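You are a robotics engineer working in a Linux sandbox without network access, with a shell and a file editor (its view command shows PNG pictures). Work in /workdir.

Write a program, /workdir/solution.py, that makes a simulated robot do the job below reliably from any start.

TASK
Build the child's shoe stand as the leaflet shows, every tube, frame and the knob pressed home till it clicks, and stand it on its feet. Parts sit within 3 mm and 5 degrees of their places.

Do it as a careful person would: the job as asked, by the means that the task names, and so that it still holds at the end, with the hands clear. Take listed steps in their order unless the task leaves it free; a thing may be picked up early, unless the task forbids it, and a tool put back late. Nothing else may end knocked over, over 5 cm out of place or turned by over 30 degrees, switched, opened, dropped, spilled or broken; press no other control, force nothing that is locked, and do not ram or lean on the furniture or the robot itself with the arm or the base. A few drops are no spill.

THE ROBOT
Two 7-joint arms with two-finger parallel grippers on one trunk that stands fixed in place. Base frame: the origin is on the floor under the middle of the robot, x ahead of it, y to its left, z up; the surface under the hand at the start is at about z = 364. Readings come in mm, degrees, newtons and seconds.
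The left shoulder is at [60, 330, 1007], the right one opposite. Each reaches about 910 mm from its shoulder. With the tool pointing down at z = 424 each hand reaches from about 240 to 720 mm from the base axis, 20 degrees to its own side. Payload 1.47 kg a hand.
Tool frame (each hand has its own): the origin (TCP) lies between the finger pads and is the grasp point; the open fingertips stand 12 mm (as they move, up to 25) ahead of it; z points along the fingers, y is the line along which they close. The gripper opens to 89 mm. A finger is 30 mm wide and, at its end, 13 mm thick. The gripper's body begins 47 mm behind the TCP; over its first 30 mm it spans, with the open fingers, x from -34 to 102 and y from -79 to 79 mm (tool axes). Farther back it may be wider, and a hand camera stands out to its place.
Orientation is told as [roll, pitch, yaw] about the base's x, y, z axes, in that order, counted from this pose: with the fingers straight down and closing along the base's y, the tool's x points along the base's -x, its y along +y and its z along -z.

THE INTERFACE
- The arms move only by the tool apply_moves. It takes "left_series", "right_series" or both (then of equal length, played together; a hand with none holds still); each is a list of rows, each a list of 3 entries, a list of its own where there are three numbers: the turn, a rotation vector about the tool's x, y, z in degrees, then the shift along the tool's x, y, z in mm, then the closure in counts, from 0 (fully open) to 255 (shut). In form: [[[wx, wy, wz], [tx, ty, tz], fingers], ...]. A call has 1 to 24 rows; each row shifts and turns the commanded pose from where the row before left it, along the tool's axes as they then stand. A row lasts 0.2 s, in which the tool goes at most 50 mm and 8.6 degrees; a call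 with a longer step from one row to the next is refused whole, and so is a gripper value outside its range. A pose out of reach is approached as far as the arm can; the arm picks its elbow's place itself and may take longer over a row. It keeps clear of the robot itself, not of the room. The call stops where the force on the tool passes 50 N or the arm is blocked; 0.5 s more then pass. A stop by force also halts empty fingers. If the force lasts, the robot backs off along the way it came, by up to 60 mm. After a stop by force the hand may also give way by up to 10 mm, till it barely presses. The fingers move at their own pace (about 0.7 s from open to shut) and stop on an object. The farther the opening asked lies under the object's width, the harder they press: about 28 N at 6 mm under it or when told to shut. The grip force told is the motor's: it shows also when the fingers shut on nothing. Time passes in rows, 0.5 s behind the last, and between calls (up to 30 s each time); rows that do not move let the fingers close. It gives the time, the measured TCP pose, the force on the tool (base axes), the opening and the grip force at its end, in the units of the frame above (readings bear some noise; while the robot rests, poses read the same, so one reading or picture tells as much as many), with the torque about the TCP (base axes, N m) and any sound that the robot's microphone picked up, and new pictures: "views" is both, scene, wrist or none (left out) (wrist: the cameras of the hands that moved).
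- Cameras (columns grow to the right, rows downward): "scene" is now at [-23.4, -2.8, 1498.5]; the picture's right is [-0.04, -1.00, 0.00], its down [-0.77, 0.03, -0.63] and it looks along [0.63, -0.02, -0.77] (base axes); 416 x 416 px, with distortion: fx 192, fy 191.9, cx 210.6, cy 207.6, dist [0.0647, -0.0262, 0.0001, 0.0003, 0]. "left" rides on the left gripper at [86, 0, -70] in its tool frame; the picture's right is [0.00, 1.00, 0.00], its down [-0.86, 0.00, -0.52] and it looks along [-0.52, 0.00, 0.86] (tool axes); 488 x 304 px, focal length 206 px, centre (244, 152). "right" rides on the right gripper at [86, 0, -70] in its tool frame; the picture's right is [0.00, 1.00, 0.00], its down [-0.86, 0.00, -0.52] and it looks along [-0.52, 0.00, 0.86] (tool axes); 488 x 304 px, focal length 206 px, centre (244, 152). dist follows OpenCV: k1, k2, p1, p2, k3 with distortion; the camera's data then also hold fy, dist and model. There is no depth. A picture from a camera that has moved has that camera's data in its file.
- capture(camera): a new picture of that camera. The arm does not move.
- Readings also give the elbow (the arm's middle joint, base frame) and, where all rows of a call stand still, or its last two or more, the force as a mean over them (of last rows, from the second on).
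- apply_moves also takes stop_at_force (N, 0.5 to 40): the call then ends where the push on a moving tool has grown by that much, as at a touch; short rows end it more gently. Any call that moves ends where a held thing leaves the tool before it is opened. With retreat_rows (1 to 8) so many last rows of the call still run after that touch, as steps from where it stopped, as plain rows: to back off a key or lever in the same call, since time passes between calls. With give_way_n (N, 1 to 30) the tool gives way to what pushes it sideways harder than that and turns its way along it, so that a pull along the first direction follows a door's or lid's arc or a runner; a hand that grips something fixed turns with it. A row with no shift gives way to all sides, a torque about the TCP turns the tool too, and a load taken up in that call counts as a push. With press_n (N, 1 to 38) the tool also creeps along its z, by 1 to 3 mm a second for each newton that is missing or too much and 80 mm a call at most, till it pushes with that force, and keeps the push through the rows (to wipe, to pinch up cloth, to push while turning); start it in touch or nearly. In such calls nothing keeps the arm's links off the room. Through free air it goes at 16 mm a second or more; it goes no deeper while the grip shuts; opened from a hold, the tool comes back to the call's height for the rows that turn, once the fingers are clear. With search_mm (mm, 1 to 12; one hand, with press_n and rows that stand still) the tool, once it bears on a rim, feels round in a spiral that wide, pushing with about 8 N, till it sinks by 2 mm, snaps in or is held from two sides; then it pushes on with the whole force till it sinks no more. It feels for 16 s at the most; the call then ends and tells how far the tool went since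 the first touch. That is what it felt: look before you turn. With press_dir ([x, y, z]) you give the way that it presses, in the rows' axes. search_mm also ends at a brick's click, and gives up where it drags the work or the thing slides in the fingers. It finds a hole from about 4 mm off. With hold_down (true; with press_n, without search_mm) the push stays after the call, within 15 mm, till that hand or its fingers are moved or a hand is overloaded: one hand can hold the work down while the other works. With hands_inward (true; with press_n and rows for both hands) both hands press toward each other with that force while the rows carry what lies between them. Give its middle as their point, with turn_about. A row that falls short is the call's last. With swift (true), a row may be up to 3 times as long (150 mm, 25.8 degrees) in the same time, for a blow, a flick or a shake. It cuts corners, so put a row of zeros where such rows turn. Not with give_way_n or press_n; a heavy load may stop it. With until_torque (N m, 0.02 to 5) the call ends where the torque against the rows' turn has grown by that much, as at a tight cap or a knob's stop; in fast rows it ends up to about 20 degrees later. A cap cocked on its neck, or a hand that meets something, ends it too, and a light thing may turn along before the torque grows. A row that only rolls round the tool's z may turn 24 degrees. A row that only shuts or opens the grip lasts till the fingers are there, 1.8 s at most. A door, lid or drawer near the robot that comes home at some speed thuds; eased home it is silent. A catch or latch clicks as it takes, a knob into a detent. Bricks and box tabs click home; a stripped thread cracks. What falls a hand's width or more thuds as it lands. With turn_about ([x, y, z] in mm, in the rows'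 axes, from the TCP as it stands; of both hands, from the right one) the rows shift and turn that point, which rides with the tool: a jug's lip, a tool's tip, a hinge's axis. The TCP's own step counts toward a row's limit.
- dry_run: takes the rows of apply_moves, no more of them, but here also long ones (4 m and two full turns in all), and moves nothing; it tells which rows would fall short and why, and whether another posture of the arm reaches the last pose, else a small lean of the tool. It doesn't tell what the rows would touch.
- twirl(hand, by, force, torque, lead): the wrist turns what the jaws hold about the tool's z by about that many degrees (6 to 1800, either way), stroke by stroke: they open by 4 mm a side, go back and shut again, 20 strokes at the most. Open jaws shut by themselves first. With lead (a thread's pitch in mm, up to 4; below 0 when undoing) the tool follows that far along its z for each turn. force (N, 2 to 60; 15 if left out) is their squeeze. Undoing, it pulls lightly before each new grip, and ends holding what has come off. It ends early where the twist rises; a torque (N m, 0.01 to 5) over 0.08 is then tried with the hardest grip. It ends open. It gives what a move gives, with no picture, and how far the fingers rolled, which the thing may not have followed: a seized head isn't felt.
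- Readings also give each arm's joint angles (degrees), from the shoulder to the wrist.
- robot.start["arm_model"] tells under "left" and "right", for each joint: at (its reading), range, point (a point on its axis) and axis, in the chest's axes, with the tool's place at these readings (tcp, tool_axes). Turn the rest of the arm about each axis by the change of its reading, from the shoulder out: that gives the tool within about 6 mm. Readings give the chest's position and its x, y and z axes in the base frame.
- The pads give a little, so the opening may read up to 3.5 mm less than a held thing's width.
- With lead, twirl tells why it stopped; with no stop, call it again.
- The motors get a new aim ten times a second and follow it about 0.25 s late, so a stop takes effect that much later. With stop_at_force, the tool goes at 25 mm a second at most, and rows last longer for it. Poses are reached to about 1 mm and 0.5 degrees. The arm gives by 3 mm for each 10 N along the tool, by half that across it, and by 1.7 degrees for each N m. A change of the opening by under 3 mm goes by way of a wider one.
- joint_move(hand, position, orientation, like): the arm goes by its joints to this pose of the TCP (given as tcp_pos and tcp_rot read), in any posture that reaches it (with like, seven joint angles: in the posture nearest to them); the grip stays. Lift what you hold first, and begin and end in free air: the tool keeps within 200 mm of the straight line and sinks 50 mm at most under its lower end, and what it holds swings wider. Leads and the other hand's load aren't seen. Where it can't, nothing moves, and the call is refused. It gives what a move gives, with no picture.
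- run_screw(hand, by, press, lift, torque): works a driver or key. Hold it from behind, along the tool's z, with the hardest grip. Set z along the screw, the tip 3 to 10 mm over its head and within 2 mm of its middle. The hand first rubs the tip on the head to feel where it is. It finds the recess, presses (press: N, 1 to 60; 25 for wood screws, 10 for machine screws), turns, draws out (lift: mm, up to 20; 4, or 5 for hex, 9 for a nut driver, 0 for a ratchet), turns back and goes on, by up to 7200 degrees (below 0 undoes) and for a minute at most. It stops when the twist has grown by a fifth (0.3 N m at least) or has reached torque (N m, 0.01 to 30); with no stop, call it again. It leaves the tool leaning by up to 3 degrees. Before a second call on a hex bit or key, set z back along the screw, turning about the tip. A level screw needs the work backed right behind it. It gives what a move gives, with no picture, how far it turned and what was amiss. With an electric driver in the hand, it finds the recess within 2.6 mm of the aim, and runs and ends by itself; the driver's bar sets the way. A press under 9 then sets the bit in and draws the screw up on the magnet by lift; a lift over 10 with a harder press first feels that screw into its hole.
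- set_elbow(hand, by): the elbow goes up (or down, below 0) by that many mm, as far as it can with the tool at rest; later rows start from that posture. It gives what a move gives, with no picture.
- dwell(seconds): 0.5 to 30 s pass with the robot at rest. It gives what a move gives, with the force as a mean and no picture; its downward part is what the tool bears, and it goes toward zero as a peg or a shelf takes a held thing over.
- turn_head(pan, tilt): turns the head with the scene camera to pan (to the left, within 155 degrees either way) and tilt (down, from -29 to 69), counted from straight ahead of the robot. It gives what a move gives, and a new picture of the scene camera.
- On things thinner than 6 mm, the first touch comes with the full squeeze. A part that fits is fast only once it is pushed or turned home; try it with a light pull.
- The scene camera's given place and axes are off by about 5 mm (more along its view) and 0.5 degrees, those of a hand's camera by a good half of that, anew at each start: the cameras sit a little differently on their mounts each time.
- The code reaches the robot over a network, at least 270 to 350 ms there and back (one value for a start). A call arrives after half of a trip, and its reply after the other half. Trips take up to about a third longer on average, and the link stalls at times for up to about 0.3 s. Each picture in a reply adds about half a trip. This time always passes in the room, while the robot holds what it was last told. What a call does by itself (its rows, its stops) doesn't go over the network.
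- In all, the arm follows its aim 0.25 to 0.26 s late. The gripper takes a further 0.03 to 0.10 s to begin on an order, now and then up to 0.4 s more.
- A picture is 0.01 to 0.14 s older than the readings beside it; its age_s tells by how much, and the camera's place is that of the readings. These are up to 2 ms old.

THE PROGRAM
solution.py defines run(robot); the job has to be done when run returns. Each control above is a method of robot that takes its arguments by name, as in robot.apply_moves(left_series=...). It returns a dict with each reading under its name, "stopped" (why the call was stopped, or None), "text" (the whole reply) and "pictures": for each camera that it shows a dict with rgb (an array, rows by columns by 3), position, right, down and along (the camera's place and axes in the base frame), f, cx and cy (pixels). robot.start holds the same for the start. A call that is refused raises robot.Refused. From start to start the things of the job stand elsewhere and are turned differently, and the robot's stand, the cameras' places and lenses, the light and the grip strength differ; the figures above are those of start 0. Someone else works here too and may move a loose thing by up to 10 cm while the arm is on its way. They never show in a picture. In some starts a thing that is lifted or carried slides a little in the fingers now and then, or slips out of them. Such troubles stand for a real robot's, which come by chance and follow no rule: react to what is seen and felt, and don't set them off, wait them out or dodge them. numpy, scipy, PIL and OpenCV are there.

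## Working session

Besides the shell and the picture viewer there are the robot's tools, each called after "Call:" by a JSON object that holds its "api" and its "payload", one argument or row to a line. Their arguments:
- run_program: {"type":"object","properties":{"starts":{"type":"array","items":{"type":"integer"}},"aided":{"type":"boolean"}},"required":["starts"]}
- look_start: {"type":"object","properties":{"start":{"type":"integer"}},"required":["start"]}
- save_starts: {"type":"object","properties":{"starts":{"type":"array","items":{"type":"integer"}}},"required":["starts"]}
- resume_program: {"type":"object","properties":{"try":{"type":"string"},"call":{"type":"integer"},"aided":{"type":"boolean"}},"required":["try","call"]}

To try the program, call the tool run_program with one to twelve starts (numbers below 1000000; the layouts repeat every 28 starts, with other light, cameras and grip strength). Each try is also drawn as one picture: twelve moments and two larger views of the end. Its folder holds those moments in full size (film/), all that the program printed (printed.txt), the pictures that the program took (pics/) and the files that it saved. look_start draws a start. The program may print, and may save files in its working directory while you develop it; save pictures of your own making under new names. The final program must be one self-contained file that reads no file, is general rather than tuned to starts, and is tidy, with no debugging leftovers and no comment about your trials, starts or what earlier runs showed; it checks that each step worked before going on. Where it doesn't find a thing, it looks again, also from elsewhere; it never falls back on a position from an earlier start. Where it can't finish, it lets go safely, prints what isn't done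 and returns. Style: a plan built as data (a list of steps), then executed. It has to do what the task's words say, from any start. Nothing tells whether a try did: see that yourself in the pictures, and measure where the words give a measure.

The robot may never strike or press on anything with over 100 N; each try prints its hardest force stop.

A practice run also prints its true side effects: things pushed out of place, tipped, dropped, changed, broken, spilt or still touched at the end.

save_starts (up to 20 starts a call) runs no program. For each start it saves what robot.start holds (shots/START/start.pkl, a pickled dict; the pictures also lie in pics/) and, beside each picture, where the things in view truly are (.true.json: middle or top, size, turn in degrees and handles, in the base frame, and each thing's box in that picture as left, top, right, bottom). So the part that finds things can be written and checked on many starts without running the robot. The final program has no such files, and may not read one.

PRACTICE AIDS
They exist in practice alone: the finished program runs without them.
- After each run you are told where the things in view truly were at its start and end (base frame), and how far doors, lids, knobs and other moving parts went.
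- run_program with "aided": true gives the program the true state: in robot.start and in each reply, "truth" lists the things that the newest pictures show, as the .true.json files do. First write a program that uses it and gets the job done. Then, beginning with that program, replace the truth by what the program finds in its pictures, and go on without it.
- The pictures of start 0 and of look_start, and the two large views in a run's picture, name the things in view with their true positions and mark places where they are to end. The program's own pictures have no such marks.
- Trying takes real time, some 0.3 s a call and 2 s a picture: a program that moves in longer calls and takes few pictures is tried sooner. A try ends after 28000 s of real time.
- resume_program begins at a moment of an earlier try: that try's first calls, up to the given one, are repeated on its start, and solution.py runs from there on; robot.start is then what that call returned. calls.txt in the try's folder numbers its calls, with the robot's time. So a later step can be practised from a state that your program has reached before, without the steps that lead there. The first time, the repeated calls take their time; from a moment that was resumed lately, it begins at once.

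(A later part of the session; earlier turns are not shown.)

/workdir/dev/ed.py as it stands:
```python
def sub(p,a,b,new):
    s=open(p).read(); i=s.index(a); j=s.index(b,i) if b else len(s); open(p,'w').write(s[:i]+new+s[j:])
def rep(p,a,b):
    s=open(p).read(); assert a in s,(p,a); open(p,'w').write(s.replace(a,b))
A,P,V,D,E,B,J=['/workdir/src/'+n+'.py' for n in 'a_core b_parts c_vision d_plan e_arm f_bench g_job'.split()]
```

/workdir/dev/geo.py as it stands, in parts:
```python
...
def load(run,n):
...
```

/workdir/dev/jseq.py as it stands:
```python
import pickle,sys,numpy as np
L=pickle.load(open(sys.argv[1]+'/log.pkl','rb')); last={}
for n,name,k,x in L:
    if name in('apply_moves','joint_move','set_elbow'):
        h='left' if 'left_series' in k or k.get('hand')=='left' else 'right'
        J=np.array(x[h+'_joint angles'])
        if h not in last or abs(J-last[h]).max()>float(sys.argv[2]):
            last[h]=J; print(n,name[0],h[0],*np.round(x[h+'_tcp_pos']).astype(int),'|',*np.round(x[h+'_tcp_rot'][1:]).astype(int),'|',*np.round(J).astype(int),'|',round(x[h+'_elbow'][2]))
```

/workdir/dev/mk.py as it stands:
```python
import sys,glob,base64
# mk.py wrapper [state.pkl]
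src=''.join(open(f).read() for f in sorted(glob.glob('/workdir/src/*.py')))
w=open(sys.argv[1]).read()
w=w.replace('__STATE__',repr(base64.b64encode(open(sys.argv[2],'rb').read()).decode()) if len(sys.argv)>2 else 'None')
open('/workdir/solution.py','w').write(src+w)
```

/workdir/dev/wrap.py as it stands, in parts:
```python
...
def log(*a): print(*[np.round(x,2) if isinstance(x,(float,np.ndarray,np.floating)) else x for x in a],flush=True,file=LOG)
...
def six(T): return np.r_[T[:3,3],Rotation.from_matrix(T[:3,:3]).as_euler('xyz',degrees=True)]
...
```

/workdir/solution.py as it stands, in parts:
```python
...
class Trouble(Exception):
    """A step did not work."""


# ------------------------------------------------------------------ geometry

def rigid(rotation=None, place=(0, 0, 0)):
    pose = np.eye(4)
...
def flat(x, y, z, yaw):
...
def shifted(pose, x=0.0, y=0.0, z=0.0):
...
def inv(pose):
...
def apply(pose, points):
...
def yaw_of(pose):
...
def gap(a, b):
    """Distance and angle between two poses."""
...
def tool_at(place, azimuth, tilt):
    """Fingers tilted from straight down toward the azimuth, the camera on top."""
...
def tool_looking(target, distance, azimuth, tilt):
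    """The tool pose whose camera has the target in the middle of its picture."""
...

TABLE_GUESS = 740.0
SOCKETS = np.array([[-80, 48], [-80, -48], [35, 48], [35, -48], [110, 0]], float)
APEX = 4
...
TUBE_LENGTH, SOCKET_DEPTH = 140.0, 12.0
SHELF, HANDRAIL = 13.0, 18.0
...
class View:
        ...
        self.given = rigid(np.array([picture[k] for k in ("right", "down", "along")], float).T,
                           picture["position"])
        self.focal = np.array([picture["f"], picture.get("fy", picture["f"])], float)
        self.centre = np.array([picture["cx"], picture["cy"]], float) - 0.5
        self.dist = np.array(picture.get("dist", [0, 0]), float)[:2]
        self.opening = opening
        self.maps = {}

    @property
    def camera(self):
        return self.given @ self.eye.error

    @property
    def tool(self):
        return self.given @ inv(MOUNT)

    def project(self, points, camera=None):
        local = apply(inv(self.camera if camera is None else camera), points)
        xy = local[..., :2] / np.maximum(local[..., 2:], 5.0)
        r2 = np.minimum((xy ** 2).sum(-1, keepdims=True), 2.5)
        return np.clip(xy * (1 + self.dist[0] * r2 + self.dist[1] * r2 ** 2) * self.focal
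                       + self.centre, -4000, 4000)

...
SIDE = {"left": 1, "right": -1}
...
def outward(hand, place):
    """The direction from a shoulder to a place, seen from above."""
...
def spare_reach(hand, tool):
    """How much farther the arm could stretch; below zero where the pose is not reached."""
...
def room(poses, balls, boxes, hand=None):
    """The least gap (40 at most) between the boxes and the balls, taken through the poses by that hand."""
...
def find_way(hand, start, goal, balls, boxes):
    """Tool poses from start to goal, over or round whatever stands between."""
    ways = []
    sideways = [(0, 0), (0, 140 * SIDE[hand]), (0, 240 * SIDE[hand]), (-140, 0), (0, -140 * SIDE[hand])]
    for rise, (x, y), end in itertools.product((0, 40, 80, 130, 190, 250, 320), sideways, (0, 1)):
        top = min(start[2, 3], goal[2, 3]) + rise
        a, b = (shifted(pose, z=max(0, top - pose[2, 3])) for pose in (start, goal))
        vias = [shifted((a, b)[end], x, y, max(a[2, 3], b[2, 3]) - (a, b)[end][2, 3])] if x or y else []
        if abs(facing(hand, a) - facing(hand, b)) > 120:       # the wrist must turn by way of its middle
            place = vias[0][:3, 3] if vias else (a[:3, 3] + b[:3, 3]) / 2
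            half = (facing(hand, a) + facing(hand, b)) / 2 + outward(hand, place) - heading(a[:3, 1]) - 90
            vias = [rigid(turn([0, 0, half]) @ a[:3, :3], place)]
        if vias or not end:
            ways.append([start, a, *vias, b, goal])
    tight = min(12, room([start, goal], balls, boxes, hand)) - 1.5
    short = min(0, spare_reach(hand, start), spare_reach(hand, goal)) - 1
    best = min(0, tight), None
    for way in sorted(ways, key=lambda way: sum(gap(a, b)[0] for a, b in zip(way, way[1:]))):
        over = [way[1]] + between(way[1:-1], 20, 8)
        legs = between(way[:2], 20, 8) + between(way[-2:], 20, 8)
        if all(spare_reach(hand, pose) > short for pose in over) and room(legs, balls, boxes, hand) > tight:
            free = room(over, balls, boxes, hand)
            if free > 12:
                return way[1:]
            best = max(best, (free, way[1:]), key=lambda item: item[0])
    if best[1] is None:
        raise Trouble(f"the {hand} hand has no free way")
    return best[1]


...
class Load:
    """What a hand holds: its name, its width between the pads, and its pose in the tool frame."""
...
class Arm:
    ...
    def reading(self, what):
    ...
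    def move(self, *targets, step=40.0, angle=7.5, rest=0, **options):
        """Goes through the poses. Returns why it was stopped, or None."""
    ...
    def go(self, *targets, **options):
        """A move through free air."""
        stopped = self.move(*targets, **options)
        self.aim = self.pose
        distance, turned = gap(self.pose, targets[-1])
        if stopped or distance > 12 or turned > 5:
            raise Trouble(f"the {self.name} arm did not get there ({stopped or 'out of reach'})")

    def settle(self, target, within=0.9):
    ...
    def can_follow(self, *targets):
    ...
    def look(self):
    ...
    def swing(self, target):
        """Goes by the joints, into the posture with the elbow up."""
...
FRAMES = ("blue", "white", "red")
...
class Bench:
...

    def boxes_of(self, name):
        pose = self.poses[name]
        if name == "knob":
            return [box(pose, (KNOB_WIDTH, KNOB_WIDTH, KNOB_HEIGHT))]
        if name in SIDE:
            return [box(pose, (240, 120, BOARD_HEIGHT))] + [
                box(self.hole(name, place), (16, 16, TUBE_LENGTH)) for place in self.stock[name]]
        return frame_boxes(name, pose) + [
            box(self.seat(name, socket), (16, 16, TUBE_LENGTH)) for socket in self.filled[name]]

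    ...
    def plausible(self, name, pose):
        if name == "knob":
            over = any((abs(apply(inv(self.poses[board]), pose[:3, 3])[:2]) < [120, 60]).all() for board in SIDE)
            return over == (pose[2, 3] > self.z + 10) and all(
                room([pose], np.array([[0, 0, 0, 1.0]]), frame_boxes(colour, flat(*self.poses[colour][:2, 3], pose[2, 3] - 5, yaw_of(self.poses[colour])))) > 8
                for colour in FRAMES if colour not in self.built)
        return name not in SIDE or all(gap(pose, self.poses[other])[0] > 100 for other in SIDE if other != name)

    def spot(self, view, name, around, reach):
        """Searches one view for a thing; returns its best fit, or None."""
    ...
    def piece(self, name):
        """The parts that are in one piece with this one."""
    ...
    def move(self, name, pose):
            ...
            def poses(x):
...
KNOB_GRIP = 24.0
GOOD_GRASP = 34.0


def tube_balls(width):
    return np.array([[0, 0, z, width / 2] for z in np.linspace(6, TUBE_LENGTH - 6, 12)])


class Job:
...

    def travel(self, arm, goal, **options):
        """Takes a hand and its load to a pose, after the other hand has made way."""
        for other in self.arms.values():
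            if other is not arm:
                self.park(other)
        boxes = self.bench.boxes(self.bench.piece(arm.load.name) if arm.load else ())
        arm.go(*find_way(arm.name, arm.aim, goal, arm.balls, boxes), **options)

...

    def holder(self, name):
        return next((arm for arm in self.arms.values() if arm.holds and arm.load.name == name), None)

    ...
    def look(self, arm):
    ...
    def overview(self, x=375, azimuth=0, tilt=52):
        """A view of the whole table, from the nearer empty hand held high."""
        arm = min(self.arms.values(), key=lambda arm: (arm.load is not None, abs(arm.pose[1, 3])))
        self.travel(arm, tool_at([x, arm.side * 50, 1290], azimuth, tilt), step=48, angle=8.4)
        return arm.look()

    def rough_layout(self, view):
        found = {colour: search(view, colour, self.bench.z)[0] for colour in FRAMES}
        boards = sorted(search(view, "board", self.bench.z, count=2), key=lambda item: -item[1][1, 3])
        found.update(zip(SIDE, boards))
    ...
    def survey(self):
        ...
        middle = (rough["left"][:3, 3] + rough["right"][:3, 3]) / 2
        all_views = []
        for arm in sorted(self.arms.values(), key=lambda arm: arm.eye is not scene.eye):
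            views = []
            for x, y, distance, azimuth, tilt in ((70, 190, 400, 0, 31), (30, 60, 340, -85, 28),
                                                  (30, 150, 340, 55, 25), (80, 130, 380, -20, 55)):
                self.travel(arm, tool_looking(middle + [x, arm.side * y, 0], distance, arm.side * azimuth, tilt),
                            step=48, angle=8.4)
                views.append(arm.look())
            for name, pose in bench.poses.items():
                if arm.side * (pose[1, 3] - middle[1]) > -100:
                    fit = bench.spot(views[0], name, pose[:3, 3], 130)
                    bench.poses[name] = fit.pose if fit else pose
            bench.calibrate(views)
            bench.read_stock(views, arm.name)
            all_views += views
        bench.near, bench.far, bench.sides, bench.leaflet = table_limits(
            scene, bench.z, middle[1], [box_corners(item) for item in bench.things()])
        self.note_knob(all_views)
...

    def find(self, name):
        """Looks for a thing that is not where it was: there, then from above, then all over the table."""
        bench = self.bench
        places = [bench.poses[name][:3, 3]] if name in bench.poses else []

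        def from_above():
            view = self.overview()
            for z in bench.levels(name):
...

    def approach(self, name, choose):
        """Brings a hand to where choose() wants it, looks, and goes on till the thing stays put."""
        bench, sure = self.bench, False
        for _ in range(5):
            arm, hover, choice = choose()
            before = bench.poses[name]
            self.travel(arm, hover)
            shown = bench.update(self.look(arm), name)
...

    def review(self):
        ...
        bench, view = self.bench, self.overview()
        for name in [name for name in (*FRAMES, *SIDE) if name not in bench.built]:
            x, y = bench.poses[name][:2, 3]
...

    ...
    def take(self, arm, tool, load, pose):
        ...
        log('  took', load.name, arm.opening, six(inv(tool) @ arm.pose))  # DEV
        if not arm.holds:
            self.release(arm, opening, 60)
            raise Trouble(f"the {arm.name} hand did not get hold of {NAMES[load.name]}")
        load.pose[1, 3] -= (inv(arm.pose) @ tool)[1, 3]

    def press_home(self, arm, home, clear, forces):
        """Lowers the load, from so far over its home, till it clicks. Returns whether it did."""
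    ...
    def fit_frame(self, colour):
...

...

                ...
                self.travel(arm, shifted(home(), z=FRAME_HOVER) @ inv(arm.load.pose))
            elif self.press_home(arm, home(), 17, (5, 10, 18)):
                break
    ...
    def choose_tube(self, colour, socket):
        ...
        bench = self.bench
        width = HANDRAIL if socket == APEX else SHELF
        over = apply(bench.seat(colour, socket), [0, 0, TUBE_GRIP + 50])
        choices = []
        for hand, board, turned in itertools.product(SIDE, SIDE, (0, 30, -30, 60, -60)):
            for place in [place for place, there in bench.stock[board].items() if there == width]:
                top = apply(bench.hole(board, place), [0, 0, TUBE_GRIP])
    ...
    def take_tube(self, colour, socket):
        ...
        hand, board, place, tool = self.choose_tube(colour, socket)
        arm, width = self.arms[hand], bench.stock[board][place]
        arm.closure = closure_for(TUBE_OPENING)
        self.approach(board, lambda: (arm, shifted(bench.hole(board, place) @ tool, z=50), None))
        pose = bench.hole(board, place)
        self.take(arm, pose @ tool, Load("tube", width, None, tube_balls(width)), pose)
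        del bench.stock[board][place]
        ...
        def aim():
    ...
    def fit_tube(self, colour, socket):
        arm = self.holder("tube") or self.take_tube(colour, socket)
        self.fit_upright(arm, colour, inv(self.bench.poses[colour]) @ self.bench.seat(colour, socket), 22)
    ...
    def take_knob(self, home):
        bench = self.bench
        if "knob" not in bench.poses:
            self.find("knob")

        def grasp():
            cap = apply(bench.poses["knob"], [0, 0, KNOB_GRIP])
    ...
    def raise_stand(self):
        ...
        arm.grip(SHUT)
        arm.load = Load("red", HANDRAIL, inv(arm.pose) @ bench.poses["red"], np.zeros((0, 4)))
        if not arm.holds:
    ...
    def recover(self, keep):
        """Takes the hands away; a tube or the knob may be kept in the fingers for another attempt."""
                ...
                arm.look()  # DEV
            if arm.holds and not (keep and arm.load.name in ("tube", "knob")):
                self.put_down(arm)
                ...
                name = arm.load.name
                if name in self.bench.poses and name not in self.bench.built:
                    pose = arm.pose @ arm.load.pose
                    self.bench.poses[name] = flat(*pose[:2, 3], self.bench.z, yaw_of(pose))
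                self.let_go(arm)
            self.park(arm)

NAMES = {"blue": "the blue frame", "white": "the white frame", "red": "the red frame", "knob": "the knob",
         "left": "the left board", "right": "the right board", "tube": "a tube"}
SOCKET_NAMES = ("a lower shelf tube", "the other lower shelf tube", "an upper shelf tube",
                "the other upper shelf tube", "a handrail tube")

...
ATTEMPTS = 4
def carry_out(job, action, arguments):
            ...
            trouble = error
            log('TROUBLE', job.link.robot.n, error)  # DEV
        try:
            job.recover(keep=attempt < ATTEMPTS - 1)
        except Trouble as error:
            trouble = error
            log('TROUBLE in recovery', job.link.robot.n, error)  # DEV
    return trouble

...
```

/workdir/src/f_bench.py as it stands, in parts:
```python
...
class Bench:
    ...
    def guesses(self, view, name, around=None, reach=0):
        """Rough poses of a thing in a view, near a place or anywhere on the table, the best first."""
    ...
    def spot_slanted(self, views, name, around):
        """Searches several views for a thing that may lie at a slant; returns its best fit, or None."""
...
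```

View /workdir/start0/pics/000_scene.png

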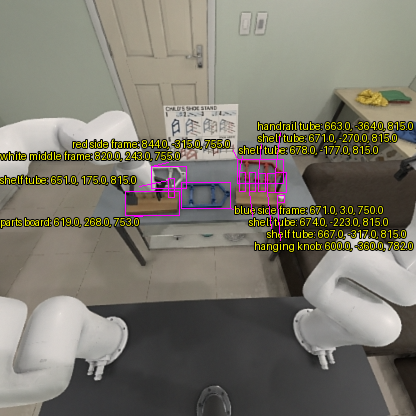

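```bash
cd /workdir/dev && cat > /tmp/e1.py <<'EOF'
from ed import *
# ---- arm
rep(E,'''    @property
    def holds(self):''','''    @property
    def twist(self):
        """How far the arm is wound out of the upright plane through its shoulder."""
        return float(abs(np.array(self.reading("joint angles"))[2::2]).max())

    @property
    def holds(self):''')
rep(E,'''        distance, turned = gap(self.pose, targets[-1])
        if stopped or''','''        distance, turned = gap(self.pose, targets[-1])
        if self.load and not self.holds:
            raise Trouble(f"{NAMES[self.load.name]} slipped from the fingers")
        if stopped or''')
rep(P,'''TABLE_GUESS = 740.0
''','''NAMES = {"blue": "the blue frame", "white": "the white frame", "red": "the red frame", "knob": "the knob",
         "left": "the left board", "right": "the right board", "shelf": "a shelf tube", "handrail": "a handrail tube"}
TABLE_GUESS = 740.0
''')
sub(J,'NAMES = {"blue"','SOCKET_NAMES =','')
# ---- ways
rep(D,'''    sideways = [(0, 0), (0, 140 * SIDE[hand]), (0, 240 * SIDE[hand]), (-140, 0), (0, -140 * SIDE[hand])]''',
'''    sideways = [(0, 0), (0, 140 * SIDE[hand]), (0, 240 * SIDE[hand]), (0, -140 * SIDE[hand]), (-140, 0)]''')
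rep(D,'''            ways.append([start, a, *vias, b, goal])
''','''            way = [start, a, *vias, b, goal]
            ways.append((sum(gap(p, q)[0] for p, q in zip(way, way[1:])) + 3 * abs(x), way))
''')
rep(D,'''    for way in sorted(ways, key=lambda way: sum(gap(a, b)[0] for a, b in zip(way, way[1:]))):
''','''    for _, way in sorted(ways, key=lambda item: item[0]):
''')
# ---- job
sub(J,'    def travel(self, arm, goal','    def holder(self','''    def way(self, arm, goal):
        boxes = self.bench.boxes(self.bench.piece(arm.load.name) if arm.load else ())
        return find_way(arm.name, arm.aim, goal, arm.balls, boxes)

    def travel(self, arm, goal, **options):
        """Takes a hand and its load to a pose, after the other hand has made way."""
        for other in self.arms.values():
            if other is not arm:
                self.park(other)
        way = self.way(arm, goal)
        if gap(arm.pose, goal)[0] > 60 and ((arm.twist > 130 and not arm.load) or not arm.can_follow(*way)):
            log('  unwind', arm.name, arm.reading("joint angles"), self.link.state['text'][:300])  # DEV
            self.park(arm)
            way = self.way(arm, goal)
        arm.go(*way, **options)

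    def park(self, arm):
        """Takes a hand aside and unwinds its arm."""
        if gap(arm.pose, arm.rest)[0] > 10:
            try:
                arm.go(*self.way(arm, arm.rest), step=48, angle=8.4)
            except Trouble as error:  # DEV
                log('  park trouble', error, arm.reading("joint angles"))  # DEV
                arm.move(shifted(arm.aim, x=-40, z=max(40, 1180 - arm.aim[2, 3])))  # DEV
                arm.swing(arm.rest)  # DEV
            except Trouble:
                arm.move(shifted(arm.aim, x=-40, z=max(40, 1180 - arm.aim[2, 3])))
                arm.swing(arm.rest)
        if arm.twist > (130 if arm.load else 45):
            with contextlib.suppress(Trouble):
                arm.swing(arm.rest)

''')
rep(J,'''        self.travel(arm, tool_at([x, arm.side * 50, 1290], azimuth, tilt), step=48, angle=8.4)
        return arm.look()
''','''        self.travel(arm, tool_at([x, arm.side * 50, 1290], azimuth, tilt), step=48, angle=8.4)
        view = arm.look()
        with contextlib.suppress(Trouble):
            arm.swing(arm.rest)
        return view
''')
sub(J,'    def find(self, name):','    def approach(self','''    def places_for(self, name):
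        """Where to look for a thing: where it was, where it seems to be from above, then all over the table."""
        bench = self.bench
        if name in bench.poses:
            yield bench.middle(name, bench.poses[name])
        for pose in bench.guesses(self.overview(), name)[:3]:
            yield bench.middle(name, pose)
        if name in bench.fallen:
            yield np.array([max(bench.fallen[name][0, 3], bench.near + 80), bench.fallen[name][1, 3], bench.z])
        for y in np.linspace(bench.sides[0] + 150, bench.sides[1] - 150, 5):
            for x in (bench.near + 110, bench.far - 130):
                yield np.array([x, y, bench.z])

    def views_of(self, place, name):
        """Views of a place from up to three sides."""
        arm = next((arm for arm in self.arms.values() if arm.load), self.arms["left" if place[1] > 0 else "right"])
        for turned, tilts in ((0, (35, 45, 55, 65)), (45, (60, 50, 40, 70)), (-55, (60, 50, 40))):
            azimuth = outward(arm.name, place) + arm.side * turned
            tools = [tool_looking(place, distance, azimuth, tilt) for distance in (290, 350, 420) for tilt in tilts]
            tool = next((tool for tool in tools if spare_reach(arm.name, tool) > 10
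                         and room([tool], arm.balls, self.bench.boxes([name]), arm.name) > 25), None)
            if tool is not None:
                self.travel(arm, tool)
                yield self.look(arm)

    def find(self, name):
        """Looks for a thing that is not where it was."""
        bench = self.bench
        for place in self.places_for(name):
            views = self.views_of(place, name)
            if name in bench.fallen and name != "knob":
                fit = bench.spot_slanted(list(views), name, place)
            else:
                fit = next(filter(None, (bench.spot(view, name, place, 220) for view in itertools.islice(views, 2))), None)
            log('  find', name, place, fit and (six(fit.pose), fit.count, fit.share))  # DEV
            if fit:
                return bench.move(name, fit.pose)
        raise Missing(f"{NAMES[name]} was not found")

''')
rep(A,'''    """A step did not work."""
''','''    """A step did not work."""


class Missing(Trouble):
    """A thing is nowhere to be seen."""
''')
rep(B,'''    def boxes_of(self, name):''','''    @staticmethod
    def middle(name, pose):
        return apply(pose, [0, 0, TUBE_LENGTH / 2 if name in TUBE_WIDTH else 0])

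    def boxes_of(self, name):''')
rep(J,'''        bench, sure = self.bench, False
        for _ in range(5):''','''        bench, sure = self.bench, False
        if name not in bench.poses:
            self.find(name)
        for _ in range(5):''')
rep(J,'''        for name in [name for name in (*FRAMES, *SIDE) if name not in bench.built]:''','''        for name in [name for name in (*FRAMES, *SIDE) if name not in (*bench.built, *bench.fallen)]:''')
rep(J,'''        load.pose[1, 3] -= (inv(arm.pose) @ tool)[1, 3]
''','''        load.pose[1, 3] -= (inv(arm.pose) @ tool)[1, 3]
        self.bench.fallen.pop(load.name, None)
''')
rep(J,'''        width = HANDRAIL if socket == APEX else SHELF
        over =''','''        over =''')
rep(J,'if there == width]','if there == tube_for(socket)]')
rep(J,'''        arm, width = self.arms[hand], bench.stock[board][place]
''','''        arm, name = self.arms[hand], tube_for(socket)
''')
rep(J,'Load("tube", width, None, tube_balls(width))','Load(name, TUBE_WIDTH[name], None, tube_balls(name))')
rep(J,'''            if not arm.holds:
                raise Trouble(f"{NAMES[arm.load.name]} slipped from the fingers")
            if self.press_home''','''            if self.press_home''')
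rep(J,'self.holder("tube") or','self.holder(tube_for(socket)) or')
rep(J,'''GOOD_GRASP = 34.0
''','''GOOD_GRASP = 34.0


def tube_for(socket):
    return "handrail" if socket == APEX else "shelf"
''')
rep(J,'''        if "knob" not in bench.poses:
            self.find("knob")

''','''
''')
rep(J,'Load("red", HANDRAIL,','Load("red", TUBE_WIDTH["handrail"],')
rep(J,'arm.load.name in ("tube", "knob")','arm.load.name in (*TUBE_WIDTH, "knob")')
rep(J,'''                if name in self.bench.poses and name not in self.bench.built:
                    pose = arm.pose @ arm.load.pose
                    self.bench.poses[name] = flat(*pose[:2, 3], self.bench.z, yaw_of(pose))
''','''                if name not in self.bench.built:
                    self.bench.poses.pop(name, None)
                    self.bench.fallen[name] = arm.pose @ arm.load.pose
''')
rep(J,'''            log('TROUBLE', job.link.robot.n, error)  # DEV
        try:
            job.recover(keep=attempt < ATTEMPTS - 1)
        except Trouble as error:
            trouble = error
            log('TROUBLE in recovery', job.link.robot.n, error)  # DEV
''','''            log('TROUBLE', job.link.robot.n, error)  # DEV
        last = attempt == ATTEMPTS - 1 or isinstance(trouble, Missing)
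        with contextlib.suppress(Trouble):
            job.recover(keep=not last)
        if last:
            break
''')
rep(B,'''                for colour in FRAMES if colour not in self.built)''','''                for colour in FRAMES if colour in self.poses and colour not in self.built)''')
EOF
PYTHONPATH=. python /tmp/e1.py && cd .. && python dev/mk.py dev/wrap.py && python -m pyflakes solution.py 2>&1 | head; python -c "import ast;ast.parse(open('solution.py').read())"; python dev/jseq.py runs/018_start400 30 | head -40; grep -n "SHELF\|HANDRAIL" src/*.py
```

```text
python3.13: No module named pyflakes
1 j l 470 480 1100 | 20 -160 | -18 -24 -1 125 -1 59 1 | 1295
2 j r 470 -480 1100 | 20 160 | -18 -24 -1 125 -1 59 1 | 1297
3 a l 372 50 1292 | 52 180 | -11 -48 40 112 6 60 29 | 1233
5 a l 654 208 1038 | 32 -180 | -28 6 42 112 -19 34 26 | 1294
7 a l 646 105 977 | 28 95 | -32 38 60 90 -8 57 -63 | 1221
9 a l 642 158 982 | 25 -125 | 9 24 20 88 -35 70 95 | 1258
11 a l 562 200 978 | 55 160 | -70 -10 68 147 -54 -30 46 | 1298
13 a l 466 479 1103 | 20 -160 | -134 -28 82 90 -142 -76 149 | 1269
14 j l 469 482 1101 | 20 -160 | -24 -24 3 125 1 59 -1 | 1295
15 a r 650 -172 1033 | 31 -180 | -4 6 22 110 -19 35 30 | 1291
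17 a r 648 -65 980 | 28 -95 | -16 32 43 87 5 56 -68 | 1234
19 a r 641 -122 980 | 25 125 | 25 26 4 84 -28 70 94 | 1246
21 a r 562 -161 980 | 55 -160 | 93 -23 -80 134 -121 10 99 | 1281
23 a r 617 61 816 | 20 178 | 175 -65 -113 84 -82 67 79 | 1112
30 a r 612 -29 790 | 20 -82 | 151 -82 -99 89 -68 67 -42 | 1044
37 a r 472 -478 1101 | 20 160 | 64 -56 -51 120 -54 84 41 | 1200
38 j r 471 -479 1100 | 20 160 | -19 -24 0 125 0 59 0 | 1295
39 a l 623 200 918 | 30 -158 | -14 13 33 119 -48 34 75 | 1282
44 a l 732 -62 926 | 30 150 | 4 54 44 66 -48 45 23 | 1149
51 a l 630 247 927 | 25 -158 | -24 13 37 117 -38 36 60 | 1283
58 a l 721 34 928 | 25 156 | -8 45 46 80 -44 45 23 | 1189
66 a l 638 290 925 | 25 -159 | -28 13 36 118 -36 33 54 | 1284
79 a l 624 -78 876 | 26 144 | -1 44 46 92 -50 36 30 | 1190
82 a l 643 341 926 | 25 -158 | -39 14 41 118 -36 32 49 | 1281
97 a l 650 387 926 | 25 172 | -63 22 59 118 -25 28 2 | 1265
102 a l 544 -42 923 | 25 142 | -15 26 57 113 -41 32 28 | 1255
110 a l 379 55 1291 | 52 -180 | -19 -53 40 112 15 60 22 | 1218
112 a l 764 168 820 | 30 97 | -1 57 11 61 23 58 -90 | 1123
119 a l 676 -102 935 | 30 -172 | 58 49 -30 65 0 49 50 | 1161
126 a l 473 481 1103 | 20 -160 | 46 -40 -47 122 -38 70 29 | 1254
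127 j l 469 481 1101 | 20 -160 | -18 -24 -2 125 -1 59 0 | 1296
128 a r 659 -168 921 | 35 155 | -5 21 28 109 -58 40 86 | 1267
133 a r 723 40 1064 | 35 -152 | 1 41 46 68 -39 48 19 | 1205
141 a r 668 -218 926 | 25 155 | -13 21 31 106 -41 42 66 | 1263
149 a r 738 -61 1067 | 25 -158 | -3 40 44 62 -32 63 14 | 1206
151 a r 374 -50 1291 | 52 180 | -11 -49 40 113 5 59 30 | 1230
153 a r 700 -193 936 | 35 -168 | -23 24 36 111 -37 17 27 | 1259
155 a r 637 -123 963 | 55 152 | 18 16 15 112 -77 50 113 | 1273
157 a r 725 -244 929 | 40 -113 | -53 68 80 89 -38 50 -48 | 1108
159 a r 669 -260 923 | 25 155 | -32 25 47 107 -48 44 67 | 1259
```

```bash
cd /workdir && python dev/fell.py tube
```

```text
400 152 ('shelf tube', [750.0, -185.0, 761.0], 63.0, 102)
401 159 ('shelf tube', [734.0, -102.0, 965.0], -32.0, 7)
401 175 ('shelf tube', [546.0, -206.0, 746.0], 131.0, 90)
402 147 ('shelf tube', [807.0, -102.0, 757.0], 20.0, 99)
402 178 ('shelf tube', [677.0, -265.0, 815.0], -93.0, 5)
403 159 ('shelf tube', [638.0, -109.0, 766.0], 177.0, 99)
403 174 ('shelf tube', [675.0, -257.0, 825.0], -76.0, 21)
404 162 ('shelf tube', [571.0, 161.0, 746.0], -94.0, 90)
```

View /tmp/a.png

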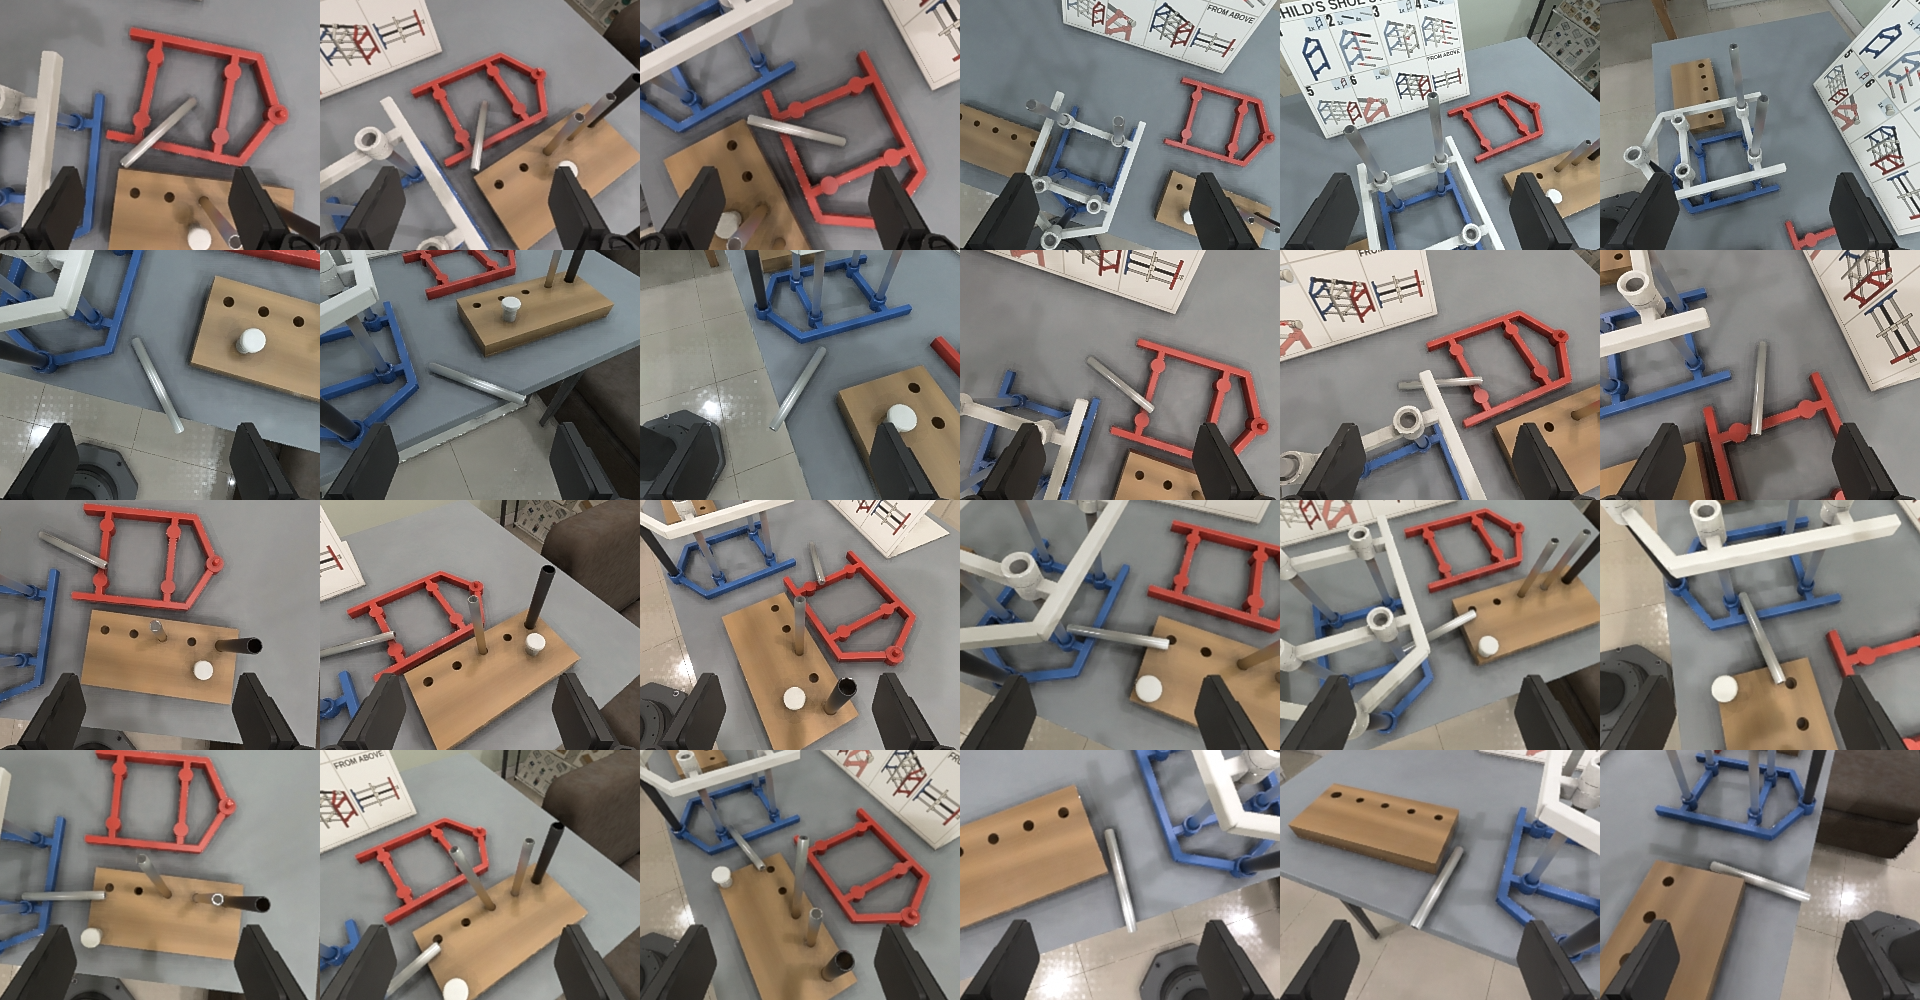

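```bash
cd /workdir/dev && python - <<'EOF'
from ed import *
rep(J,'''                views.append(arm.look())
            for name, pose in bench.poses.items():''','''                views.append(arm.look())
            self.park(arm)
            for name, pose in bench.poses.items():''')
EOF
cd .. && python dev/mk.py dev/wrap.py && python -c "import ast;ast.parse(open('solution.py').read())"
```

```text
(no output)
```

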